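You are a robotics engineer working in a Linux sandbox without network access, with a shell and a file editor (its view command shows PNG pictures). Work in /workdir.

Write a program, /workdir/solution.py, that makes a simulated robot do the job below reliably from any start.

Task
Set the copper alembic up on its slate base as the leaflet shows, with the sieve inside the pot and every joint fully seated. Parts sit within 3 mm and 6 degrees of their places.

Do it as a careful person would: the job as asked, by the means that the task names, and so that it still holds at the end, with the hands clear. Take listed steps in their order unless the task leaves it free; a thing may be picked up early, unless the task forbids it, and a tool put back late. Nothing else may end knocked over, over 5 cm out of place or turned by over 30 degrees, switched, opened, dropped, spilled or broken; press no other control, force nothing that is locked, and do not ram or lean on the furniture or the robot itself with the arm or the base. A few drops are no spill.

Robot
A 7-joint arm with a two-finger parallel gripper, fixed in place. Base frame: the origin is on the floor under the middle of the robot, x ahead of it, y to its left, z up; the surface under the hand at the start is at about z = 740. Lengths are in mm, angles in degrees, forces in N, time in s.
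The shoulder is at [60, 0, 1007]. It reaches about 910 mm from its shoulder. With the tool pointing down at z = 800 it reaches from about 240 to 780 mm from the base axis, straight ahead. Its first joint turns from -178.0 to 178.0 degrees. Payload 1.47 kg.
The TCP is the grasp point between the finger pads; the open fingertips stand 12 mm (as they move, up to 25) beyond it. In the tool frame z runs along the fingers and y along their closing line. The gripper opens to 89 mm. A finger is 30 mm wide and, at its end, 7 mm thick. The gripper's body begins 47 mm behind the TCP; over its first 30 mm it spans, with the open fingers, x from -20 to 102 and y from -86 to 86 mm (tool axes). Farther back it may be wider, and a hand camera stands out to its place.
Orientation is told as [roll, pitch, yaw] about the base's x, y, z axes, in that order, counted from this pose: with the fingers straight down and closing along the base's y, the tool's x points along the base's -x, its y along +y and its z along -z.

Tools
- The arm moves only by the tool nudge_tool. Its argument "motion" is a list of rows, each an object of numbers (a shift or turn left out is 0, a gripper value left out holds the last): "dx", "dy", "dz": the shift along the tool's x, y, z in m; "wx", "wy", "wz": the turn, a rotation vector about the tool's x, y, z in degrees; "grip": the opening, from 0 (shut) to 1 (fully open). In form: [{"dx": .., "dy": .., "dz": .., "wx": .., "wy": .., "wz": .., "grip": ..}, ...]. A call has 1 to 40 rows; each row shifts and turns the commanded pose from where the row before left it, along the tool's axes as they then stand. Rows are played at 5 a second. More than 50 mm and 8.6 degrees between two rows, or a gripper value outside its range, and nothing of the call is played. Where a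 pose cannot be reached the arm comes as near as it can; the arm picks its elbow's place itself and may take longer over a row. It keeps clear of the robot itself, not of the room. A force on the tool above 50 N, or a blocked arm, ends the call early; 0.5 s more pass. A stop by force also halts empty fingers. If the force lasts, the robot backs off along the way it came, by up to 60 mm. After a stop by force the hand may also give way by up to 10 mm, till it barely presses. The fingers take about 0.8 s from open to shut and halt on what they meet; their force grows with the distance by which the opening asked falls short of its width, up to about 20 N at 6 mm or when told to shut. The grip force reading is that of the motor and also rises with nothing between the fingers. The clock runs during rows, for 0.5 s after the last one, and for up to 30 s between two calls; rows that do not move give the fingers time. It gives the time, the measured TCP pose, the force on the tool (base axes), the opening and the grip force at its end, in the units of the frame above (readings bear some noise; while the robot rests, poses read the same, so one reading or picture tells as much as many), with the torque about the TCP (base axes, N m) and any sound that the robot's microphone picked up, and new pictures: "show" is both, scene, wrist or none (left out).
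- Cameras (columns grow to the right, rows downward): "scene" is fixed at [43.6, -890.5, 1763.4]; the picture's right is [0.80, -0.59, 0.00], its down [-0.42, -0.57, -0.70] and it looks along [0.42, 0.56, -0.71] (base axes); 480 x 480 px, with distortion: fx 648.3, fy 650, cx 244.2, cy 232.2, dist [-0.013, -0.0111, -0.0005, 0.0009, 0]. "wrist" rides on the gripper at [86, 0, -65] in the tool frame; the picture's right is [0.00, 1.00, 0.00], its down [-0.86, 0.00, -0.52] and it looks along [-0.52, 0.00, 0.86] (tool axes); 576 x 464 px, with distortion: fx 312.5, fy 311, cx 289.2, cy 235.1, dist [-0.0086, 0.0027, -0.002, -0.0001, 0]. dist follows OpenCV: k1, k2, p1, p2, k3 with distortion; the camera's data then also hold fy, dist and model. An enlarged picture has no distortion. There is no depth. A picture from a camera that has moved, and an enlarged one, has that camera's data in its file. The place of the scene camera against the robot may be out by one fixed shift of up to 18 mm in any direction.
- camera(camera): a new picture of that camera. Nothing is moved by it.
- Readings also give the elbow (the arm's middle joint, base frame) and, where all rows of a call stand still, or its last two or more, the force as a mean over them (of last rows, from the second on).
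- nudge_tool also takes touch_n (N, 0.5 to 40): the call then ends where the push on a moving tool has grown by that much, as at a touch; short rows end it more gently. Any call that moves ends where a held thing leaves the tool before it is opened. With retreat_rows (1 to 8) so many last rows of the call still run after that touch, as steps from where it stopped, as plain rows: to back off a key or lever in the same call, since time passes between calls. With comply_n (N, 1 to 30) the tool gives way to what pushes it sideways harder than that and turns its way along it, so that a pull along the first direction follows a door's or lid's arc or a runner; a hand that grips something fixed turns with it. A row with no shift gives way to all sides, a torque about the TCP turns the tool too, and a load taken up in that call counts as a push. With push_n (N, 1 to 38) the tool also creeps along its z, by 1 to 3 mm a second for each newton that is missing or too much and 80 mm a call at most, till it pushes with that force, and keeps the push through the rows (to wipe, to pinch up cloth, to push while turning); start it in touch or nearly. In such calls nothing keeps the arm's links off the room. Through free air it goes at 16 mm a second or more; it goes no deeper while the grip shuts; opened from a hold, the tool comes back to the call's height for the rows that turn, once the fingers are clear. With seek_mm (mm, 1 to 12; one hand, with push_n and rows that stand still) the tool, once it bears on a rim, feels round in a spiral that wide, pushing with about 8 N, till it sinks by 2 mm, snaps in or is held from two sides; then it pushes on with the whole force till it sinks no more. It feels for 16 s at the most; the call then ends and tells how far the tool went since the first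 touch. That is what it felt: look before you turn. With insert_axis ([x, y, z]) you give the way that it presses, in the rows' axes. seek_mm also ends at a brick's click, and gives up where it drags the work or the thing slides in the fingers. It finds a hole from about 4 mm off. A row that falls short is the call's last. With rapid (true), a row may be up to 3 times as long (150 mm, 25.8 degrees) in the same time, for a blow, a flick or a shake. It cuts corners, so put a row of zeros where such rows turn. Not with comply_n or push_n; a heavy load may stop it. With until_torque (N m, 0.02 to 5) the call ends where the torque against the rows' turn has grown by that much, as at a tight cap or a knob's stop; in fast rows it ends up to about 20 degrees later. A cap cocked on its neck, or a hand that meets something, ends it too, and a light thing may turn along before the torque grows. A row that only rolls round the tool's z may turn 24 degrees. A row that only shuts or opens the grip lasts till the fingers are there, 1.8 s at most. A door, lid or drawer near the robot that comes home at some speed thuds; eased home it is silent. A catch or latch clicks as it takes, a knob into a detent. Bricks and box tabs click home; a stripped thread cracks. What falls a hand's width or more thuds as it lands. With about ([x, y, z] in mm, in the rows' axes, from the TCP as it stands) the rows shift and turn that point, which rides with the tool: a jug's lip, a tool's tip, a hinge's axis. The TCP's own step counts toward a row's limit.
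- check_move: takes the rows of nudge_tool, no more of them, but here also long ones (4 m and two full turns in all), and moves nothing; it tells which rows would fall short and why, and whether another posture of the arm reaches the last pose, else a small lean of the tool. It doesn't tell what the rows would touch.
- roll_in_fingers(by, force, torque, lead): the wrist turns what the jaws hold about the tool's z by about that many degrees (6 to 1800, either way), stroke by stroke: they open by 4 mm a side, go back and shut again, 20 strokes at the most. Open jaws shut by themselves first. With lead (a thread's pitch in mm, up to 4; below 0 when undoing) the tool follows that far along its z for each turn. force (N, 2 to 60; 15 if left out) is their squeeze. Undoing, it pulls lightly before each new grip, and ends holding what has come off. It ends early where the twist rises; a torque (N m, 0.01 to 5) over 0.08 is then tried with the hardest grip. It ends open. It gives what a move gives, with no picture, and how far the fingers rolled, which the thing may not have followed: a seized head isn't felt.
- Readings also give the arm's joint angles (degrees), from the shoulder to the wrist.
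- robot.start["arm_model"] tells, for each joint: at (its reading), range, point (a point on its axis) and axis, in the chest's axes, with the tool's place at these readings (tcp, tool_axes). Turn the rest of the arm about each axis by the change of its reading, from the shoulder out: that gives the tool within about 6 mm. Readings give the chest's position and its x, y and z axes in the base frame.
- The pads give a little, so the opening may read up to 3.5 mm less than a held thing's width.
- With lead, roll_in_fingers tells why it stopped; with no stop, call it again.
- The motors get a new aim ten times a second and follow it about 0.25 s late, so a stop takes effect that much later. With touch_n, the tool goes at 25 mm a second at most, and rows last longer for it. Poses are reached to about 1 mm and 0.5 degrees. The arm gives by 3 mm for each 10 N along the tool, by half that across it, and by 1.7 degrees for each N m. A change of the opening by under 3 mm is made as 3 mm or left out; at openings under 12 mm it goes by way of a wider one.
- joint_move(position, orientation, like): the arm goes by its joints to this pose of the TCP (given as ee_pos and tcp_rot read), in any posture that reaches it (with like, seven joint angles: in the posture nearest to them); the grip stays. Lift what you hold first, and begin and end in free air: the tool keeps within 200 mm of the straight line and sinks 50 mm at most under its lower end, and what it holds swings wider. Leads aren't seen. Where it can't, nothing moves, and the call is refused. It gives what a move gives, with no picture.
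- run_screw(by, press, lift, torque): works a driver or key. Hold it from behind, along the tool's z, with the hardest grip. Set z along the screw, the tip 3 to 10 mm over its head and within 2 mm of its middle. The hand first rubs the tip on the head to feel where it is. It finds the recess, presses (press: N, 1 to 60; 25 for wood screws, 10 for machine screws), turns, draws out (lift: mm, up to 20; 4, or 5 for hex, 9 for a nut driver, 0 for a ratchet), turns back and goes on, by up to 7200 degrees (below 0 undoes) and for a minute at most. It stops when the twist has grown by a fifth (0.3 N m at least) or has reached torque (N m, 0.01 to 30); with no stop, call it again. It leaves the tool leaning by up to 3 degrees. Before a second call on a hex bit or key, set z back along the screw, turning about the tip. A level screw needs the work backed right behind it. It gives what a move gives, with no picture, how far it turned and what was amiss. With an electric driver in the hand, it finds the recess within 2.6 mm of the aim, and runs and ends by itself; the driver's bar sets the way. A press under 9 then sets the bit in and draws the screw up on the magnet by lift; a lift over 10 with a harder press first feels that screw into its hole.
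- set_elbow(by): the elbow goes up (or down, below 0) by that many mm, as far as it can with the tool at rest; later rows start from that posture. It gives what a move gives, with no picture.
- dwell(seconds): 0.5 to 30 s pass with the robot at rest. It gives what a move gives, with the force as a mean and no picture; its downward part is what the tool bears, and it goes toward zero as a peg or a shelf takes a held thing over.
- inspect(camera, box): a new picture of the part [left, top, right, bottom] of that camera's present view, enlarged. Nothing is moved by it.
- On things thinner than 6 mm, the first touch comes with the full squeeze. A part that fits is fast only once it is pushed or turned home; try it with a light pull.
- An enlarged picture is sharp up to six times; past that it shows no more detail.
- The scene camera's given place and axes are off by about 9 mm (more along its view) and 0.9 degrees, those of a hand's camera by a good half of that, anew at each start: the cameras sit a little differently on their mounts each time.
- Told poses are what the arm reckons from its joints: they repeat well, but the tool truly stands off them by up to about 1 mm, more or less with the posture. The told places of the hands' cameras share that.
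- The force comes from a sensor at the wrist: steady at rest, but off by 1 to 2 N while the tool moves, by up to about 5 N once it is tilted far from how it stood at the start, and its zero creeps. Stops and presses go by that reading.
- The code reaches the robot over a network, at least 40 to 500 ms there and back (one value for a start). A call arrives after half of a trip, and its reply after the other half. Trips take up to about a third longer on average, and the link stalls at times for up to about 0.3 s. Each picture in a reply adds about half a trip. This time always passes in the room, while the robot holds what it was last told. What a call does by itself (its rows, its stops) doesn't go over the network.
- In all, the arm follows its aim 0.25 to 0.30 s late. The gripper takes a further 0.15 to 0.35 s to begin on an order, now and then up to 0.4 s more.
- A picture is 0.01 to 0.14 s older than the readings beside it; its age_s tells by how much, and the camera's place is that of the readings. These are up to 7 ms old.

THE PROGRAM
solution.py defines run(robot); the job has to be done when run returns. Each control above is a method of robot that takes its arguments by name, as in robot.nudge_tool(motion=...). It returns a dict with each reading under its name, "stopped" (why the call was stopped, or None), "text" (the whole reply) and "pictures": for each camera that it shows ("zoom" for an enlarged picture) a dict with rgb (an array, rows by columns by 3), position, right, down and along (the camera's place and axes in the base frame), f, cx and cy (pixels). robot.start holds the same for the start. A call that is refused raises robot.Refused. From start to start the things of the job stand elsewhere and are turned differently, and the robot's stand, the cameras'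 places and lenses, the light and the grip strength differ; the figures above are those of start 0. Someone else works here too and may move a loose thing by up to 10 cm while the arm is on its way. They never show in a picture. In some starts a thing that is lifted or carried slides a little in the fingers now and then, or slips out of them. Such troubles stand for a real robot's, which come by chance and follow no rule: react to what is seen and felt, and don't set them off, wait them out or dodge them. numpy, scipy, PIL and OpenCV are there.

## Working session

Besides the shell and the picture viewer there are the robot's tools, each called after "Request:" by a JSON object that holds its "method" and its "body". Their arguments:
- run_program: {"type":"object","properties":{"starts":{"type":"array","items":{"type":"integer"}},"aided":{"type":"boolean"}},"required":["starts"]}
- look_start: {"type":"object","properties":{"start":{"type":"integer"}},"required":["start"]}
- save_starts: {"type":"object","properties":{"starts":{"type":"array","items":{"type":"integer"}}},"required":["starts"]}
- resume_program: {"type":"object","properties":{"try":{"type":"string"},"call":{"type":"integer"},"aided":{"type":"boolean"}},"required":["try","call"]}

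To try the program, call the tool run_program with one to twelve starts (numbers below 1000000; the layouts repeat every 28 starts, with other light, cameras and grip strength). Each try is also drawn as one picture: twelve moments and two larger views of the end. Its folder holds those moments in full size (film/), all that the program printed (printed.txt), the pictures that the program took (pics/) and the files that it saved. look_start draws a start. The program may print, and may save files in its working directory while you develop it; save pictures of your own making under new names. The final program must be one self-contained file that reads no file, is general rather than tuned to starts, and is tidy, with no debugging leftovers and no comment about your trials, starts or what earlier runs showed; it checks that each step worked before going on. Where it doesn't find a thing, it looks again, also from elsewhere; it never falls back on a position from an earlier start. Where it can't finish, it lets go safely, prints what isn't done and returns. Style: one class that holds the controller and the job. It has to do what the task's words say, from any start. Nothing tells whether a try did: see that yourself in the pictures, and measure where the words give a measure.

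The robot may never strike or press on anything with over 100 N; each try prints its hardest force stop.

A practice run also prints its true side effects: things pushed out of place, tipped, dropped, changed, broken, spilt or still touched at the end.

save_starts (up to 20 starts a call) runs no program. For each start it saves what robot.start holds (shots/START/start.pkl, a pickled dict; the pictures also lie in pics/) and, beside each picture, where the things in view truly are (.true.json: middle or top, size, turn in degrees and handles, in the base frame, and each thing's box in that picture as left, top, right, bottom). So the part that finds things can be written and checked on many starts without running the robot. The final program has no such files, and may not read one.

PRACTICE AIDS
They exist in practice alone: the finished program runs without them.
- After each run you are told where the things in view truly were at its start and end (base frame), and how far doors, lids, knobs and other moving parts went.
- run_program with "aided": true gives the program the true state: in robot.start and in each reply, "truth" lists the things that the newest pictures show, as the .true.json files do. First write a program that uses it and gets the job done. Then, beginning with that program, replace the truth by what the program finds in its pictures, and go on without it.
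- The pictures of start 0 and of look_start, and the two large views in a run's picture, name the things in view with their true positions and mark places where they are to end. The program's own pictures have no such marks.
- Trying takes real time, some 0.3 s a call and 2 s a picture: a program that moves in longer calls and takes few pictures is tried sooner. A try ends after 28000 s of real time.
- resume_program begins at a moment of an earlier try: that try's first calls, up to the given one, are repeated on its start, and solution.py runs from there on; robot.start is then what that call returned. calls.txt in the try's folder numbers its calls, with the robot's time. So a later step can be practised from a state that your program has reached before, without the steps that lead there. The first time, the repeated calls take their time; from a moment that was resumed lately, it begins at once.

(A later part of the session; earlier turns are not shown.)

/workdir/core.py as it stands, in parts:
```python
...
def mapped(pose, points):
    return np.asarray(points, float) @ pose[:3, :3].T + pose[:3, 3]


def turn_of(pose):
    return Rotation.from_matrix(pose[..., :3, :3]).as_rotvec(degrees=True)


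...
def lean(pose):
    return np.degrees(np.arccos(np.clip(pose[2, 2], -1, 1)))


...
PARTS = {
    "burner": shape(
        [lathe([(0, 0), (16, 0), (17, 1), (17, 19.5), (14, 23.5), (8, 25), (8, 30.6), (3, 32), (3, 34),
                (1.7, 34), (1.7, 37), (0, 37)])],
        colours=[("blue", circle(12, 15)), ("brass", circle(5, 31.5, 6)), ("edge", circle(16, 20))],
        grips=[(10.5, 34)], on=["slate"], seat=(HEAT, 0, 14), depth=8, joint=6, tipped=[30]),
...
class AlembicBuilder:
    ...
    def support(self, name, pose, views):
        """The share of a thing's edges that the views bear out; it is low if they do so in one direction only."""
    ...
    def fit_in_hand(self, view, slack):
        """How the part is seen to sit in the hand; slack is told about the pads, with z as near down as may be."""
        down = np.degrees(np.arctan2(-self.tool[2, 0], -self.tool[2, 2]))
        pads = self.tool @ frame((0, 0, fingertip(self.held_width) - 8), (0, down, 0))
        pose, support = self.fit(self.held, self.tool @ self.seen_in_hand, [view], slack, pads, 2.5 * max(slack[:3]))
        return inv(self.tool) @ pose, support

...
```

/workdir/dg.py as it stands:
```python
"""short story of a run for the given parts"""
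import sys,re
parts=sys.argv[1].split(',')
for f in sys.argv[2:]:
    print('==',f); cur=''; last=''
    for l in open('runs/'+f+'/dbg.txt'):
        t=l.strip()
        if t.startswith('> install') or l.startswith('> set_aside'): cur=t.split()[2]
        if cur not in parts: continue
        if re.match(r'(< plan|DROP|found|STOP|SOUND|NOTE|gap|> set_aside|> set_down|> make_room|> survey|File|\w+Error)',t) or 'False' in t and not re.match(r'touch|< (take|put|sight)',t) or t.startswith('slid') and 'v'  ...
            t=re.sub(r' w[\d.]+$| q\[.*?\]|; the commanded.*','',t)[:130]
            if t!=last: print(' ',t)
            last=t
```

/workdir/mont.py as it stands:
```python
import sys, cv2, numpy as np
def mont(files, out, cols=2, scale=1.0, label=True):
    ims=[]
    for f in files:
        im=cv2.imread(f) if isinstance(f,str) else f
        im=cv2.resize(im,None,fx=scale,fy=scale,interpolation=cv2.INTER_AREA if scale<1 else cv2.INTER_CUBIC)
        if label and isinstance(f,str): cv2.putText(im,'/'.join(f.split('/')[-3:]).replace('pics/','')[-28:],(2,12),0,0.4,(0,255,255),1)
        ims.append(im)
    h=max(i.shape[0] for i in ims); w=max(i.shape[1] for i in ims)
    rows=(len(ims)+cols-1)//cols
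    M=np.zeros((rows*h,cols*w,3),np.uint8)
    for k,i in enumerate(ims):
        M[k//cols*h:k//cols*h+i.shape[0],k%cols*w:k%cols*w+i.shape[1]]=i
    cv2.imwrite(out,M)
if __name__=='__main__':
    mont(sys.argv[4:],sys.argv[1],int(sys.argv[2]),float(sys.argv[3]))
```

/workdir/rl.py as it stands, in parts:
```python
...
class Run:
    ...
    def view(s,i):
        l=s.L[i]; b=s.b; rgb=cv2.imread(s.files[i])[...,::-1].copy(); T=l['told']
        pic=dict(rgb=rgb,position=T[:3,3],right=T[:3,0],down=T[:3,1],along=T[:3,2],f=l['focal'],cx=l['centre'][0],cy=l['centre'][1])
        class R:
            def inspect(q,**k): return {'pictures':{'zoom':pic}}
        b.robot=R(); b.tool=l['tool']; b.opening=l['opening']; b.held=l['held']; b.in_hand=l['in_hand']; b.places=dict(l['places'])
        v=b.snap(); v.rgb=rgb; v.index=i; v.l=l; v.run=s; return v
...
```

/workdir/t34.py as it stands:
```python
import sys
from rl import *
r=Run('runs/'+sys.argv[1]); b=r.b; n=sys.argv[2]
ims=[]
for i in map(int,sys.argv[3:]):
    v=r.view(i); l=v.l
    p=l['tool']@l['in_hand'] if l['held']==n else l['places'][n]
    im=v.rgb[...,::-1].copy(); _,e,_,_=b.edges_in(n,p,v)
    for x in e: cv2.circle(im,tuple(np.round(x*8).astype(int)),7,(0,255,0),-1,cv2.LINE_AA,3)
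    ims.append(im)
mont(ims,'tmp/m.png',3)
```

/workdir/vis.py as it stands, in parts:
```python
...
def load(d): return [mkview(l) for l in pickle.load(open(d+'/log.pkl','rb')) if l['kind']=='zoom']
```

```bash
cd /workdir; cat > dr.py <<'E'
"""drops and what came of them"""
import sys,re
for f in sys.argv[1:]:
    L=open(f+'/dbg.txt').read().split('\n'); print('==',f[-7:],open(f+'/printed.txt').read().strip()[-60:])
    for i,l in enumerate(L):
        if l.startswith('DROP') or 'left the tool' in l:
            n=l.split()[1] if l.startswith('DROP') else [x.split()[2] for x in L[:i] if '> take' in x][-1]
            F=[re.sub(r' x[\d.]+','',x.strip()).replace('found '+n+' ','') for x in L[i:] if 'found '+n in x]
            k=sum(1 for x in L[i:] if x.startswith('> install '+n))
            print('  ',l.strip()[:36] if l.startswith('DROP') else 'REAL '+n+' '+l.split()[1],'installs',k,F[:4])
E
python3 dr.py runs/025_*
```

```text
== start57 The alembic is set up.
   DROP pot side 19 z 875 view 71 installs 1 ['m0.43 e1 lean0/0']
   DROP dome side 6 z 894 view 132 installs 1 ['m0.54 e1 lean0/0']
   DROP neck side 41 z 922 view 156 installs 2 ['m0.53 e1 lean27/27', 'm0.53 e1 lean27/27']
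   REAL neck 670 installs 1 ['m0.53 e1 lean27/27']
   DROP thermometer side 47 z 863 view  installs 6 ['m0.30 e1 lean180/180', 'm0.30 e1 lean180/180', 'm0.29 e1 lean180/180', 'm0.36 e1 lean179/180']
== start60 Not set up: sieve, coil, column, dome, neck, thermometer
   DROP burner side 19 z 904 view 38 installs 1 ['m0.44 e1 lean0/0']
   DROP stand side 34 z 890 view 69 installs 1 ['m0.54 e1 lean0/0']
   DROP sieve side 26 z 884 view 111 installs 7 []
   DROP coil side 31 z 897 view 142 installs 7 ['m0.39 e1 lean90/90', 'm0.39 e1 lean90/90', 'm0.41 e1 lean90/90', 'm0.41 e1 lean90/90']
== start61 e, pot, bucket, sieve, coil, column, dome, neck, thermometer
   DROP stand side 21 z 878 view 54 installs 1 ['m0.42 e2 lean76/77']
   DROP stove side 57 z 896 view 69 installs 7 []
== start63 set up: bucket, sieve, coil, column, dome, neck, thermometer
   DROP receiver side 36 z 833 view 29 installs 1 ['m0.42 e1 lean0/0']
   DROP burner side 22 z 830 view 49 installs 1 ['m0.41 e0 lean0/0']
   DROP stove side 51 z 878 view 91 installs 2 ['m0.37 e0 lean90/90']
   DROP bucket side 43 z 885 view 132 installs 7 ['m0.50 e1 lean91/90', 'm0.54 e1 lean91/90', 'm0.52 e1 lean91/90', 'm0.53 e1 lean91/90']
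== start64 Not set up: neck, thermometer
   DROP receiver side 5 z 889 view 40 installs 1 ['m0.50 e1 lean0/0']
   DROP dome side 34 z 896 view 126 installs 1 ['m0.50 e0 lean0/0']
   DROP neck side 38 z 904 view 150 installs 7 ['m0.54 e0 lean84/83', 'm0.48 e1 lean97/97', 'm0.45 e1 lean97/97', 'm0.49 e1 lean97/97']
== start66 d, pot, bucket, sieve, coil, column, dome, neck, thermometer
   DROP burner side 34 z 887 view 29 installs 1 ['m0.41 e1 lean0/0']
   DROP receiver side 6 z 854 view 40 installs 7 ['m0.50 e1 lean0/0', 'm0.39 e1 lean94/93', 'm0.41 e1 lean0/0']
   REAL receiver 186 installs 6 ['m0.39 e1 lean94/93', 'm0.41 e1 lean0/0']
== start69 Not set up: neck, thermometer
   DROP burner side 7 z 900 view 29 installs 1 ['m0.44 e1 lean0/0']
   DROP bucket side 35 z 916 view 85 installs 2 ['m0.57 e1 lean1/0', 'm0.53 e1 lean0/0']
   DROP sieve side 30 z 905 view 122 installs 1 ['m0.39 e1 lean0/0']
   DROP column side 47 z 851 view 154 installs 1 ['m0.49 e1 lean91/90']
   DROP neck side 29 z 965 view 186 installs 7 ['m0.54 e2 lean97/97', 'm0.53 e2 lean97/97', 'm0.54 e2 lean97/97', 'm0.46 e2 lean97/97']
== start71 Not set up: coil, column, dome, neck, thermometer
   DROP burner side 53 z 875 view 29 installs 1 ['m0.42 e1 lean0/0']
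   DROP receiver side 39 z 837 view 49 installs 4 ['m0.49 e1 lean93/93', 'm0.50 e1 lean0/0']
   DROP stand side 55 z 936 view 128 installs 1 ['m0.54 e1 lean0/0']
   DROP bucket side 57 z 914 view 152 installs 1 ['m0.46 e1 lean0/0']
   DROP coil side 39 z 914 view 194 installs 7 ['m0.41 e1 lean90/90', 'm0.48 e1 lean90/90', 'm0.40 e1 lean91/91']
   REAL coil 936 installs 5 ['m0.40 e1 lean91/91']
   REAL coil 1026 installs 3 []
== start74 Not set up: column, dome, neck, thermometer
   REAL burner 137 installs 1 ['m0.42 e2 lean0/0']
   DROP burner side 18 z 814 view 38 installs 1 ['m0.42 e2 lean0/0']
   REAL burner 192 installs 0 []
   DROP stove side 33 z 854 view 60 installs 1 ['m0.51 e2 lean0/0']
   DROP column side 52 z 880 view 135 installs 7 []
== start76 Not set up: thermometer
   DROP thermometer side 58 z 853 view  installs 8 ['m0.35 e0 lean180/180', 'm0.22 e1 lean180/180', 'm0.22 e1 lean180/180', 'm0.23 e1 lean180/180']
   DROP stand side 59 z 888 view 68 installs 2 ['m0.43 e1 lean90/90', 'm0.35 e1 lean89/90']
   DROP bucket side 57 z 914 view 132 installs 1 ['m0.38 e1 lean90/90']
   DROP column side 29 z 844 view 175 installs 1 ['m0.46 e0 lean90/90']
   DROP dome side 58 z 877 view 198 installs 1 ['m0.58 e0 lean0/0']
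== start82 The alembic is set up.
   DROP stand side 27 z 931 view 64 installs 1 ['m0.48 e0 lean0/0']
   DROP sieve side 16 z 860 view 115 installs 1 ['m0.29 e1 lean0/0']
   DROP coil side 57 z 868 view 139 installs 1 ['m0.38 e0 lean91/90']
== start83 Not set up: column, dome, neck, thermometer
   DROP column side 29 z 890 view 116 installs 6 ['m0.30 e3 lean157/139', 'm0.30 e3 lean157/139', 'm0.28 e1 lean20/139', 'm0.28 e19 lean59/139 NOTE wrong']
```

```bash
cd /workdir && sed -n 284,292p runs/024_start51/calls.txt | cut -c1-250; python3 dr.py $(ls -d runs/01[0-7]_* | xargs -I{} sh -c 'test -f {}/dbg.txt && echo {}') 2>&1 | grep -B1 REAL | cut -c1-150
```

```text
284 561.3 s nudge_tool
285 562.5 s dwell
286 562.8 s inspect
287 566.0 s nudge_tool
288 566.2 s inspect
289 571.8 s nudge_tool
290 574.1 s dwell
291 578.2 s nudge_tool
292 580.2 s nudge_tool
== _start0 d, pot, bucket, sieve, coil, column, dome, neck, thermometer
   REAL stand 120 installs 0 []
--
== _start1 Not set up: thermometer
   REAL coil 340 installs 0 ['m0.27 e1 lean91']
--
== _start4 Not set up: thermometer
   REAL stove 208 installs 0 ['m0.39 e2 lean0']
--
== _start7 The alembic is set up.
   REAL dome 417 installs 0 ['m0.44 e0 lean0']
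--
== _start0 The alembic is set up.
   REAL dome 482 installs 1 ['m0.41 e1 lean0']
--
== start13 The alembic is set up.
   REAL bucket 277 installs 1 ['m0.47 e1 lean0']
   REAL column 443 installs 2 ['m0.44 e1 lean0', 'm0.43 e1 lean0']
--
   DROP receiver h36 side0 true [333.1, installs 0 []
   REAL burner 547 installs 0 ['m0.47 e1 lean0']
--
   DROP receiver h42 side0 true [331.3, installs 0 []
   REAL burner 343 installs 0 ['m0.35 e1 lean0']
--
== start12 The alembic is set up.
   REAL stand 168 installs 1 ['m0.46 e1 lean0/0']
```

```bash
cd /workdir && python3 dg.py sieve,coil 025_start60 | head -70; python3 dg.py receiver 025_start66 | head -60
```

```text
== 025_start60
  < plan sieve w14 lean0 set0 r32 c0
  DROP sieve side 26 z 884 view 111
  > survey  call 464 t 873
  < plan coil w18 lean1 set90 r25 c9
  DROP coil side 31 z 897 view 142
  found coil m0.39 x0.27 e1 lean90/90
  > survey  call 608 t 1195
  > survey  call 693 t 1377
  > survey  call 766 t 1522
  NOTE review gone ['coil'] view 227
  > survey  call 832 t 1641
  found coil m0.39 x0.26 e1 lean90/90
  > survey  call 916 t 1858
  > survey  call 997 t 2046
  > survey  call 1076 t 2221
  > survey  call 1176 t 2464
  < plan coil None
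  > set_aside coil call 1242 t 2626
  < plan coil None
  < set_aside coil False
  > make_room coil call 1242 t 2626
  < make_room coil False
  found coil m0.41 x0.27 e1 lean90/90
  > survey  call 1297 t 2770
  < plan coil None
  > set_aside coil call 1354 t 2892
  < plan coil None
  < set_aside coil False
  > make_room coil call 1354 t 2892
  < make_room coil False
  found coil m0.41 x0.28 e1 lean90/90
  > survey  call 1415 t 3057
  < plan coil None
  > set_aside coil call 1473 t 3175
  < plan coil None
  < set_aside coil False
  > make_room coil call 1473 t 3175
  < make_room coil False
  found coil m0.41 x0.27 e1 lean90/90
  > survey  call 1527 t 3318
  < plan coil None
  > set_aside coil call 1592 t 3475
  < plan coil None
  < set_aside coil False
  > make_room coil call 1592 t 3475
  < make_room coil False
  found coil m0.38 x0.25 e1 lean90/90
  > survey  call 1667 t 3687
  < plan coil None
  > set_aside coil call 1723 t 3807
  < plan coil None
  < set_aside coil False
  > make_room coil call 1723 t 3807
  < make_room coil False
  found coil m0.40 x0.27 e1 lean90/90
  > survey  call 1772 t 3930
  < plan coil None
  > set_aside coil call 1849 t 4136
  < plan coil None
  < set_aside coil False
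  > make_room coil call 1849 t 4136
  < make_room coil False
  found coil m0.41 x0.28 e1 lean90/90
  > survey  call 1903 t 4283
  < plan coil None
  > set_aside coil call 1969 t 4448
  < plan coil None
  < set_aside coil False
  > make_room coil call 1969 t 4448
== 025_start66
  < plan receiver w30 lean0 set0 r23 c7
  DROP receiver side 6 z 854 view 40
  found receiver m0.50 x0.13 e1 lean0/0
  < plan receiver w30 lean12 set12 r30 c7
  STOP 186 nudge_tool stopped in row 11: the held thing left the tool
  grip bias [-0.3, -0.2, -0.7] [-0.0, 0.5, -0.0] w0.0 False
  found receiver m0.39 x0.17 e1 lean94/93
  < plan receiver None
  > set_aside receiver call 249 t 574
  < plan receiver None
  < plan receiver w30 lean4 set90 r8 c101
  gap -1.5 drift [-0.3, 0.5] call 272
  < sharpen receiver False
  < let_go receiver False
  found receiver m0.41 x0.10 e1 lean0/0
  < plan receiver w30 lean0 set0 r37 c3
  > set_aside receiver call 311 t 726
  < plan receiver w30 lean0 set0 r37 c2
  gap 0.3 drift [-0.4, 0.9] call 334
  < plan receiver w30 lean0 set0 r44 c4
  gap 2.7 drift [-0.0, 0.1] call 375
  < sharpen receiver False
  < is_home receiver False
  < let_go receiver False
  > survey  call 420 t 955
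  > survey  call 493 t 1133
  > survey  call 577 t 1348
  > survey  call 656 t 1559
```

```bash
cd /workdir && grep -v "joint_move" runs/025_start66/dbg.txt | awk '/set_aside receiver call 311/{f=1} f' | sed -n 1,50p | cut -c1-170
```

```text
  > set_aside receiver call 311 t 726
    < plan receiver w30 lean0 set0 r37 c2 q[62.0, 17.0, -0.0, 131.0, -0.0, 32.0, -13.0] w88.7
    > take receiver call 311 t 726
         fit receiver [83] u0.76 d [-0.3, -0.0, 0.0] [0.0, 0.0, 0.0] err [0.7, 0.1, 0.0] tilt 0.0/0
         fit receiver [84] u0.59 d [-0.2, -0.3, -0.4] [-0.4, -0.1, 0.0] err [0.5, -0.2, -0.4] tilt 0.4/0
         fit receiver [85] u0.56 d [-0.3, -0.7, -0.2] [0.6, -0.1, 0.0] err [0.3, -0.6, -0.2] tilt 0.6/0
        grip bias [-0.6, -0.0, -0.0] [0.0, 0.5, 0.0] w29.6 True
    < take receiver True w29.6
    > put receiver call 328 t 756
        slid [-0.0, -0.0, -0.0] [-0.0, 0.0, 0.0] view 87 true [-0.3, -0.7, 0.6] err [0.7, 0.1, 0.6] tilt 0.0/0
          slid [0.0, 0.0, -0.4] [-0.0, -0.0, 0.0] view 88 true [-0.5, -0.2, -0.2] err [0.1, 0.5, 0.2] tilt 0.3/0
            touch: False off goal [-0.4, 0.9, 6.3] F [-0.1, -0.4, 0.7] call 334
          gap 0.3 drift [-0.4, 0.9] call 334
           fit receiver [89] u0.57 d [-0.2, -0.2, 0.0] [0.0, 0.0, -0.0] err [0.2, 0.1, 0.0] tilt 0.0/0
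    < put receiver True w88.7
  < set_aside receiver True w88.7
< install receiver None w88.7
> install receiver call 340 t 778
  < plan receiver w30 lean0 set0 r44 c4 q[61.0, 18.0, 0.0, 129.0, 0.0, 33.0, 91.0] w88.7
  > take receiver call 344 t 786
       fit receiver [91] u0.69 d [0.1, 0.4, 0.0] [0.0, 0.0, -0.0] err [0.3, 0.5, 0.0] tilt 0.0/0
       fit receiver [92] u0.62 d [-0.1, 0.3, -0.0] [0.2, 0.5, -0.0] err [0.1, 0.7, -0.0] tilt 0.6/0
       fit receiver [93] u0.63 d [-0.4, 0.1, 0.1] [-0.3, -0.3, 0.0] err [-0.1, 0.6, 0.1] tilt 0.4/0
      grip bias [-0.1, 0.0, -0.3] [-0.1, 0.3, 0.0] w27.9 True
  < take receiver True w27.9
  > put receiver call 360 t 817
      slid [-6.3, -0.0, 4.8] [0.0, -1.8, -0.0] view 95 true [-0.3, -0.4, -0.4] err [-5.1, 3.2, -5.2] tilt 1.8/0
         fit slate [96] u0.75 d [0.3, -0.1, 0.0] [0.0, 0.0, -0.0] 
        slid [0.0, 0.0, 0.0] [-0.0, -0.0, -0.0] view 97 true [-0.4, -0.0, -0.3] err [2.0, 5.4, -5.3] tilt 0.2/2
          touch: False off goal [0.1, 0.1, 8.7] F [-0.4, 0.0, 1.0] call 373
          touch: False off goal [-0.3, -0.1, 8.7] F [-0.4, -0.2, 0.5] call 374
          touch: False off goal [0.2, 0.1, 8.7] F [-0.5, -0.2, 0.6] call 375
        gap 2.7 drift [-0.0, 0.1] call 375
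         fit receiver [98] u0.17 d [0.5, 1.0, 0.0] [0.0, 0.0, 0.0] err [1.2, -11.2, -3.0] tilt 0.0/51
      < sharpen receiver False w88.7
         home receiver [99, 100] u0.19 d [0.6, -6.7, 0.0] err [1.3, -18.8, -3.0] tilt 0.0/51
      < is_home receiver False w88.7
    < let_go receiver False w88.7
  < put receiver False w88.7
  > recover receiver call 389 t 874
    > check_towers  call 392 t 881
         home burner [101, 102] u0.44 d [0.1, 0.0, 0.0] err [0.7, -0.1, -1.0] tilt 0.0/0
    < check_towers  None w88.7
    > look_again  call 400 t 906
      > settle_doubt  call 412 t 928
        doubt receiver -> m0.00 c0.68 lean117 err [-0.1, -12.1, -14.6] tilt 117.3/51
      > survey  call 420 t 955
        > settle_doubt  call 465 t 1050
          doubt receiver -> m0.00 c0.66 lean116 err [2.4, -11.6, -14.9] tilt 116.2/51
      < survey  None w88.7
```

```bash
cd /workdir && python3 t34.py 025_start66 receiver 93 94 95 97 98 99
```

```text
(no output)
```

View /workdir/tmp/m.png

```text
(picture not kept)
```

```bash
cd /workdir && cat > t39.py <<'E'
"""replays lift + follow_slide; stores every hypothesis' support on the present and the reference view"""
import sys,time,os
from rl import *
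H={'d1.5':(0,0,1.5,0,0,0),'d4':(0,0,4,0,0,0),'d9':(0,0,9,0,0,0),'a2':(2,0,2,0,3,0),'a8':(8,0,8,0,12,0),'r':(0.7,0,3,0,5,0),'r9':(1,0,8,0,10,0)}
out=[]
for d in sys.argv[2:]:
    if not os.path.exists(d+'/log.pkl'): continue
    r=Run(d); b=r.b
    if len(r.files)!=len(r.L): continue
    ref=None
    for i,l in enumerate(r.L):
        top=l['stack'][-1][0] if l['stack'] else ''
        if top=='lift':
            n=l['held']; t=l['truth'].get(n); ref=None
            if not t: continue
            v=r.view(i); b.held_width=l['opening']+0.7; b.seen_in_hand=l['in_hand']
            b.seen_in_hand=b.fit_in_hand(v,(1,0.5,1,0.4,1,0.4))[0]
            ref=(v,l['tool'],b.seen_in_hand,mapped(inv(l['tool']),t['centre']),n,dict(l['places']))
        elif top=='follow_slide' and ref and l['held']==ref[4] and l['truth'].get(ref[4]):
            n=ref[4]; v=r.view(i); c=(0,0,PARTS[n].height/2); b.seen_in_hand=ref[2]
            true=mapped(inv(l['tool']),l['truth'][n]['centre'])-ref[3]
            hyp={'none':(ref[2],b.support(n,b.tool@ref[2],[v]))}
            for k,s in H.items(): hyp[k]=b.fit_in_hand(v,s)
            b.places=ref[5]
            res={k:(mapped(p,c)-mapped(ref[2],c),turn_of(p@inv(ref[2]))[1],u,b.support(n,ref[1]@p,[ref[0]])) for k,(p,u) in hyp.items()}
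            out.append(dict(run=d[5:],view=i,name=n,true=true,res=res,tilt=l['truth'][n]['tilt'],lean=lean(l['tool'])))
    print(d,len(out),flush=True)
pickle.dump(out,open(sys.argv[1],'wb'))
E
export OMP_NUM_THREADS=1; (timeout 560 python3 t39.py tmp/sl1.pkl runs/024_* runs/016_* runs/017_* > tmp/a.txt 2>&1 &) ; timeout 560 python3 t39.py tmp/sl2.pkl runs/025_* runs/015_* | tail -2; sleep 20; tail -2 tmp/a.txt
```

```text
runs/015_start17 366
runs/015_start9 390
runs/017_start19 355
runs/017_start21 377
```

```bash
cd /workdir && sleep 45; tail -1 tmp/a.txt; cat > t40.py <<'E'
import pickle,numpy as np
from numpy.linalg import norm
D=pickle.load(open('tmp/sl1.pkl','rb'))+pickle.load(open('tmp/sl2.pkl','rb'))
print(len(D))
r=lambda v:np.round(v,1).tolist()
print('real slides')
for x in D:
    if norm(x['true'])>2.3 and x['name']!='coil':
        print(x['run'][1:3],x['run'][-2:],x['view'],x['name'][:4],r(x['true']),'tilt',x['tilt'],f"l{180-x['lean']:.0f}",' '.join(f"{k}:{u:.2f}/{u0:.2f}/e{norm(d-x['true']):.0f}" for k,(d,a,u,u0) in x['res'].items() if k in('none','d4','d9','a8','r9')))
E
python3 t40.py | cut -c1-200 | head -80
```

```text
runs/017_start24 423Traceback (most recent call last):
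  File "/workdir/t40.py", line 3, in <module>
    D=pickle.load(open('tmp/sl1.pkl','rb'))+pickle.load(open('tmp/sl2.pkl','rb'))
                  ~~~~^^^^^^^^^^^^^^^^^^^^
FileNotFoundError: [Errno 2] No such file or directory: 'tmp/sl1.pkl'
```

```bash
cd /workdir && export OMP_NUM_THREADS=1; python3 t39.py tmp/sl1.pkl runs/024_* > tmp/a.txt 2>&1 & cd /workdir; OMP_NUM_THREADS=1 python3 t39.py tmp/sl3.pkl runs/016_* runs/017_* | tail -1; wait; sed -i "s/^D=.*/D=sum((pickle.load(open(f'tmp\/sl{k}.pkl','rb')) for k in (1,2,3)),[])/" t40.py; python3 t40.py | cut -c1-200 | head -80
```

```text
runs/017_start25 134
835
real slides
24 42 83 siev [-0.5, -0.1, 4.5] tilt 0 l0 none:0.08/0.60/e5 d4:0.63/0.14/e1 d9:0.63/0.14/e1 a8:0.62/0.13/e1 r9:0.62/0.13/e1
24 42 85 siev [0.1, 0.1, 4.6] tilt 0 l0 none:0.06/0.60/e5 d4:0.51/0.11/e0 d9:0.51/0.11/e0 a8:0.52/0.11/e1 r9:0.52/0.11/e1
24 42 126 neck [-0.2, 0.8, 12.6] tilt 0 l0 none:0.25/0.61/e13 d4:0.23/0.49/e15 d9:0.66/0.18/e1 a8:0.50/0.09/e7 r9:0.45/0.23/e8
24 42 129 neck [0.0, 0.3, 12.4] tilt 0 l0 none:0.18/0.61/e12 d4:0.20/0.56/e12 d9:0.27/0.28/e5 a8:0.28/0.16/e8 r9:0.29/0.32/e9
24 46 40 burn [-0.2, -0.1, 3.4] tilt 0 l0 none:0.10/0.52/e3 d4:0.52/0.15/e0 d9:0.52/0.15/e0 a8:0.57/0.16/e1 r9:0.57/0.16/e1
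24 46 42 burn [-0.1, 0.7, 3.3] tilt 0 l0 none:0.13/0.52/e3 d4:0.52/0.14/e1 d9:0.51/0.14/e1 a8:0.55/0.16/e2 r9:0.55/0.15/e2
24 51 49 stan [-0.4, -0.4, 2.8] tilt 0 l0 none:0.22/0.68/e3 d4:0.54/0.14/e1 d9:0.54/0.14/e1 a8:0.57/0.17/e0 r9:0.56/0.17/e0
24 51 135 neck [3.1, -0.3, 13.1] tilt 3 l12 none:0.10/0.61/e14 d4:0.21/0.25/e6 d9:0.29/0.17/e1 a8:0.68/0.09/e3 r9:0.50/0.19/e6
24 51 138 neck [6.3, -0.0, 14.0] tilt 9 l5 none:0.09/0.61/e15 d4:0.12/0.31/e18 d9:0.14/0.17/e9 a8:0.61/0.07/e4 r9:0.17/0.23/e16
24 55 121 neck [-2.6, 0.4, 1.7] tilt 4 l0 none:0.26/0.53/e3 d4:0.30/0.55/e3 d9:0.30/0.55/e3 a8:0.25/0.41/e1 r9:0.26/0.40/e1
24 58 56 stov [-0.1, -0.4, 2.3] tilt 0 l0 none:0.20/0.66/e2 d4:0.64/0.20/e0 d9:0.64/0.20/e0 a8:0.63/0.20/e0 r9:0.63/0.20/e0
24 58 128 neck [-1.3, 0.1, 2.0] tilt 2 l0 none:0.37/0.52/e2 d4:0.36/0.52/e2 d9:0.38/0.31/e7 a8:0.59/0.31/e1 r9:0.58/0.30/e2
25 64 166 neck [1.9, 2.8, 1.4] tilt 53 l70 none:0.51/0.52/e4 d4:0.63/0.49/e4 d9:0.63/0.49/e4 a8:0.68/0.47/e4 r9:0.68/0.47/e4
25 71 85 rece [-6.8, -0.1, -3.9] tilt 1 l63 none:0.08/0.51/e8 d4:0.07/0.28/e9 d9:0.15/0.13/e17 a8:0.30/0.16/e6 r9:0.12/0.23/e7
25 71 169 pot [0.3, 0.1, 6.7] tilt 0 l0 none:0.09/0.61/e7 d4:0.54/0.12/e0 d9:0.54/0.12/e0 a8:0.56/0.12/e1 r9:0.56/0.12/e1
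25 74 51 burn [0.9, 0.3, 18.0] tilt 1 l0 none:0.06/0.56/e18 d4:0.06/0.17/e15 d9:0.31/0.13/e1 a8:0.31/0.12/e1 r9:0.31/0.13/e1
25 74 53 burn [0.4, 0.2, 18.0] tilt 1 l0 none:0.09/0.56/e18 d4:0.14/0.14/e17 d9:0.30/0.13/e0 a8:0.23/0.14/e8 r9:0.15/0.17/e16
25 74 86 stan [2.4, 0.2, 0.4] tilt 1 l36 none:0.12/0.72/e2 d4:0.49/0.41/e2 d9:0.49/0.40/e2 a8:0.70/0.27/e3 r9:0.69/0.27/e3
15 15 112 neck [-1.9, 0.4, 1.9] tilt 4 l0 none:0.17/0.53/e3 d4:0.16/0.53/e3 d9:0.16/0.53/e3 a8:0.32/0.32/e11 r9:0.22/0.31/e9
```

```bash
cd /workdir && cat > t41.py <<'E'
import pickle,numpy as np,collections
from numpy.linalg import norm
D=sum((pickle.load(open(f'tmp/sl{k}.pkl','rb')) for k in (1,2,3)),[])
r=lambda v:np.round(v,1).tolist()
def cur(x):
    R=x['res']; k0='none'
    for k,g in (('d1.5',.05),('d4',.05),('d9',.05),('a2',.12),('a8',.12)):
        if R[k][2]>R[k0][2]+g: k0=k
    return k0
def dd(order,pen=0.0):
    def f(x):
        R=x['res']; k0='none'
        def s(k): return R[k][2]-max(0,R[k][3]-R['none'][3])-pen*abs(R[k][0][0] if x['lean']>135 else R[k][0][2])*(x['name']!='neck')
        for k,g in order:
            if s(k)>s(k0)+g: k0=k
        return k0
    return f
base=(('d1.5',.05),('d4',.05),('d9',.05))
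S={'cur':cur,'dd':dd(base+(('a2',.12),('a8',.12))),'pen':dd(base+(('a2',.12),('a8',.12)),0.03),'r':dd(base+(('r',.1),('a2',.12),('r9',.12),('a8',.12)),0.03)}
for name,f in S.items():
    E=[]; bad=[]
    for x in D:
        k=f(x); e=norm(x['res'][k][0]-x['true']); E.append(e)
        if e>2.4: bad.append(f"   {x['run'][1:3]} {x['run'][-2:]} {x['view']} {x['name'][:4]} true {r(x['true'])} l{180-x['lean']:.0f} {k} {r(x['res'][k][0])} {x['res'][k][1]:.0f}deg u {x['res'][k][2]:.2f}/{x['res'][k][3]:.2f} none {x['res']['none'][2]:.2f}/{x['res']['none'][3]:.2f}")
    print(name,np.round(np.mean(E),3),len(bad),collections.Counter(f(x) for x in D))
    if name in('cur','pen'): print('\n'.join(bad))
E
python3 t41.py
```

```text
cur 0.9 39 Counter({'none': 531, 'd1.5': 255, 'a2': 30, 'd4': 8, 'd9': 6, 'a8': 5})
   24 42 129 neck true [0.0, 0.3, 12.4] l0 d9 [0.0, 0.0, 7.3] -0deg u 0.27/0.28 none 0.18/0.61
   24 51 135 neck true [3.1, -0.3, 13.1] l12 a8 [2.3, -0.0, 10.7] -4deg u 0.68/0.09 none 0.10/0.61
   24 51 138 neck true [6.3, -0.0, 14.0] l5 a8 [5.2, 0.0, 9.8] -0deg u 0.61/0.07 none 0.09/0.61
   24 55 121 neck true [-2.6, 0.4, 1.7] l0 none [0.0, 0.0, 0.0] -0deg u 0.26/0.53 none 0.26/0.53
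   24 56 107 coil true [0.0, -0.0, -0.6] l90 d4 [-5.0, -0.0, -0.0] 0deg u 0.38/0.33 none 0.32/0.34
   24 56 108 coil true [-0.1, -0.5, -1.8] l90 d1.5 [5.3, -0.0, 0.0] 0deg u 0.35/0.38 none 0.20/0.34
   24 56 109 coil true [0.1, -0.1, -1.7] l90 d1.5 [-5.0, 0.0, -0.0] -0deg u 0.35/0.32 none 0.29/0.34
   24 56 110 coil true [-0.6, -0.2, -2.2] l90 a2 [5.7, 0.0, -1.8] 1deg u 0.47/0.27 none 0.27/0.34
   24 56 111 coil true [0.1, -0.4, -1.9] l90 a2 [5.5, -0.0, -1.8] 1deg u 0.46/0.28 none 0.27/0.34
   24 56 112 coil true [-0.2, -0.1, -1.7] l90 d1.5 [-4.7, 0.0, -0.0] -0deg u 0.30/0.25 none 0.23/0.34
   24 56 113 coil true [-0.3, 0.6, -2.2] l90 a2 [5.3, 0.0, -1.7] 1deg u 0.44/0.30 none 0.29/0.34
   24 56 114 coil true [-0.3, 0.3, -2.0] l90 d1.5 [-4.8, 0.0, -0.0] -0deg u 0.33/0.27 none 0.24/0.34
   24 56 115 coil true [0.4, 0.2, -2.1] l90 d4 [5.3, 0.0, -0.0] -0deg u 0.37/0.38 none 0.30/0.34
   24 56 116 coil true [0.0, -0.3, -2.6] l90 d1.5 [5.1, 0.0, -0.0] -0deg u 0.36/0.40 none 0.31/0.34
   24 56 117 coil true [-0.6, -0.2, -3.0] l90 a2 [5.4, 0.0, -2.2] 1deg u 0.47/0.29 none 0.32/0.34
   24 56 118 coil true [-0.1, -0.2, -2.0] l90 d4 [5.3, -0.0, 0.0] -0deg u 0.36/0.39 none 0.30/0.34
   24 56 119 coil true [0.1, -0.7, -2.5] l4 none [0.0, 0.0, 0.0] -0deg u 0.35/0.34 none 0.35/0.34
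   24 56 136 coil true [-0.1, 0.0, -0.6] l1 a2 [-3.9, -0.0, -1.3] 1deg u 0.50/0.45 none 0.30/0.31
   24 56 137 coil true [0.0, 0.2, -0.5] l90 d1.5 [-4.2, -0.0, 0.0] 0deg u 0.39/0.39 none 0.25/0.31
   24 58 28 coil true [-0.0, 0.5, 0.4] l15 d1.5 [0.7, -0.0, -2.8] -0deg u 0.38/0.18 none 0.11/0.20
   24 58 29 coil true [0.1, -1.0, -0.7] l20 d4 [1.2, 0.0, -4.4] 0deg u 0.31/0.38 none 0.17/0.20
   24 59 106 coil true [2.4, 0.2, -1.6] l90 d1.5 [0.5, -0.0, -0.0] -0deg u 0.42/0.40 none 0.37/0.46
   25 57 265 ther true [-0.2, 0.1, 0.3] l48 d4 [-3.3, -0.0, 3.0] -0deg u 0.25/0.33 none 0.09/0.32
   25 57 284 ther true [-1.2, 0.4, 1.9] l75 d1.5 [1.0, 0.0, 0.3] 0deg u 0.47/0.15 none 0.21/0.46
   25 61 40 burn true [0.4, -0.6, 0.1] l23 a2 [-2.0, 0.0, 1.3] -1deg u 0.57/0.50 none 0.36/0.32
   25 61 43 burn true [0.4, -0.0, 0.2] l23 a2 [-2.0, -0.0, 1.2] -1deg u 0.57/0.41 none 0.38/0.32
   25 61 45 burn true [0.7, 0.2, 0.1] l23 a2 [-1.6, -0.0, 1.3] -1deg u 0.52/0.50 none 0.37/0.32
   25 61 47 burn true [0.7, 0.2, 0.6] l23 a2 [-2.0, 0.0, 1.3] -1deg u 0.56/0.50 none 0.39/0.32
   25 63 67 burn true [-0.4, -0.3, -0.7] l23 a2 [-2.1, 0.0, 1.1] -1deg u 0.35/0.41 none 0.17/0.38
   25 64 108 coil true [-1.3, -0.3, 1.7] l90 d1.5 [0.5, 0.0, 0.0] -0deg u 0.45/0.46 none 0.38/0.52
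   25 64 166 neck true [1.9, 2.8, 1.4] l70 d1.5 [-1.0, 0.0, 0.9] -0deg u 0.64/0.51 none 0.51/0.52
   25 66 97 rece true [-0.4, -0.0, -0.3] l2 a8 [-7.6, 0.0, 6.1] -1deg u 0.46/0.29 none 0.26/0.53
   25 71 72 rece true [-1.0, -0.6, -0.1] l60 a2 [-0.3, 0.0, -2.4] -3deg u 0.59/0.14 none 0.23/0.51
   25 71 85 rece true [-6.8, -0.1, -3.9] l63 a8 [-2.2, 0.0, -7.2] 2deg u 0.30/0.16 none 0.08/0.51
   25 74 86 stan true [2.4, 0.2, 0.4] l36 a2 [-0.9, 0.0, -0.6] -0deg u 0.69/0.27 none 0.12/0.72
   17 12 123 coil true [0.9, -0.8, 2.4] l90 d1.5 [2.5, 0.0, -0.0] 0deg u 0.32/0.22 none 0.23/0.51
   17 12 124 coil true [0.2, -1.7, 2.4] l90 d1.5 [2.4, 0.0, 0.0] 0deg u 0.32/0.21 none 0.24/0.51
   17 22 32 coil true [-0.1, 0.1, -0.5] l23 d4 [1.0, -0.0, -3.8] 0deg u 0.45/0.43 none 0.18/0.25
   17 22 33 coil true [0.1, 0.1, 0.2] l15 d1.5 [0.7, 0.0, -2.5] -0deg u 0.42/0.19 none 0.23/0.25
dd 0.877 33 Counter({'none': 545, 'd1.5': 251, 'a2': 24, 'd9': 6, 'd4': 5, 'a8': 4})
pen 0.836 27 Counter({'none': 562, 'd1.5': 247, 'a2': 13, 'd9': 6, 'd4': 5, 'a8': 2})
   24 42 129 neck true [0.0, 0.3, 12.4] l0 d9 [0.0, 0.0, 7.3] -0deg u 0.27/0.28 none 0.18/0.61
   24 51 135 neck true [3.1, -0.3, 13.1] l12 a8 [2.3, -0.0, 10.7] -4deg u 0.68/0.09 none 0.10/0.61
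   24 51 138 neck true [6.3, -0.0, 14.0] l5 a8 [5.2, 0.0, 9.8] -0deg u 0.61/0.07 none 0.09/0.61
   24 55 121 neck true [-2.6, 0.4, 1.7] l0 none [0.0, 0.0, 0.0] -0deg u 0.26/0.53 none 0.26/0.53
   24 56 107 coil true [0.0, -0.0, -0.6] l90 d4 [-5.0, -0.0, -0.0] 0deg u 0.38/0.33 none 0.32/0.34
   24 56 108 coil true [-0.1, -0.5, -1.8] l90 d1.5 [5.3, -0.0, 0.0] 0deg u 0.35/0.38 none 0.20/0.34
   24 56 109 coil true [0.1, -0.1, -1.7] l90 d1.5 [-5.0, 0.0, -0.0] -0deg u 0.35/0.32 none 0.29/0.34
   24 56 110 coil true [-0.6, -0.2, -2.2] l90 d1.5 [-5.1, 0.0, -0.0] -0deg u 0.34/0.34 none 0.27/0.34
   24 56 111 coil true [0.1, -0.4, -1.9] l90 a2 [5.5, -0.0, -1.8] 1deg u 0.46/0.28 none 0.27/0.34
   24 56 112 coil true [-0.2, -0.1, -1.7] l90 d1.5 [-4.7, 0.0, -0.0] -0deg u 0.30/0.25 none 0.23/0.34
   24 56 114 coil true [-0.3, 0.3, -2.0] l90 d1.5 [-4.8, 0.0, -0.0] -0deg u 0.33/0.27 none 0.24/0.34
   24 56 116 coil true [0.0, -0.3, -2.6] l90 none [0.0, 0.0, 0.0] -0deg u 0.31/0.34 none 0.31/0.34
   24 56 117 coil true [-0.6, -0.2, -3.0] l90 none [0.0, 0.0, 0.0] -0deg u 0.32/0.34 none 0.32/0.34
   24 56 119 coil true [0.1, -0.7, -2.5] l4 none [0.0, 0.0, 0.0] -0deg u 0.35/0.34 none 0.35/0.34
   24 56 137 coil true [0.0, 0.2, -0.5] l90 d1.5 [-4.2, -0.0, 0.0] 0deg u 0.39/0.39 none 0.25/0.31
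   24 58 28 coil true [-0.0, 0.5, 0.4] l15 d1.5 [0.7, -0.0, -2.8] -0deg u 0.38/0.18 none 0.11/0.20
   24 59 106 coil true [2.4, 0.2, -1.6] l90 d1.5 [0.5, -0.0, -0.0] -0deg u 0.42/0.40 none 0.37/0.46
   25 57 284 ther true [-1.2, 0.4, 1.9] l75 d1.5 [1.0, 0.0, 0.3] 0deg u 0.47/0.15 none 0.21/0.46
   25 64 108 coil true [-1.3, -0.3, 1.7] l90 d1.5 [0.5, 0.0, 0.0] -0deg u 0.45/0.46 none 0.38/0.52
   25 64 166 neck true [1.9, 2.8, 1.4] l70 d1.5 [-1.0, 0.0, 0.9] -0deg u 0.64/0.51 none 0.51/0.52
   25 71 72 rece true [-1.0, -0.6, -0.1] l60 a2 [-0.3, 0.0, -2.4] -3deg u 0.59/0.14 none 0.23/0.51
   25 71 85 rece true [-6.8, -0.1, -3.9] l63 none [0.0, 0.0, 0.0] 0deg u 0.08/0.51 none 0.08/0.51
   25 74 86 stan true [2.4, 0.2, 0.4] l36 a2 [-0.9, 0.0, -0.6] -0deg u 0.69/0.27 none 0.12/0.72
   17 12 123 coil true [0.9, -0.8, 2.4] l90 d1.5 [2.5, 0.0, -0.0] 0deg u 0.32/0.22 none 0.23/0.51
   17 12 124 coil true [0.2, -1.7, 2.4] l90 d1.5 [2.4, 0.0, 0.0] 0deg u 0.32/0.21 none 0.24/0.51
   17 22 32 coil true [-0.1, 0.1, -0.5] l23 d4 [1.0, -0.0, -3.8] 0deg u 0.45/0.43 none 0.18/0.25
   17 22 33 coil true [0.1, 0.1, 0.2] l15 d1.5 [0.7, 0.0, -2.5] -0deg u 0.42/0.19 none 0.23/0.25
r 0.842 28 Counter({'none': 555, 'd1.5': 247, 'r': 18, 'd9': 6, 'd4': 5, 'a8': 2, 'a2': 2})
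```

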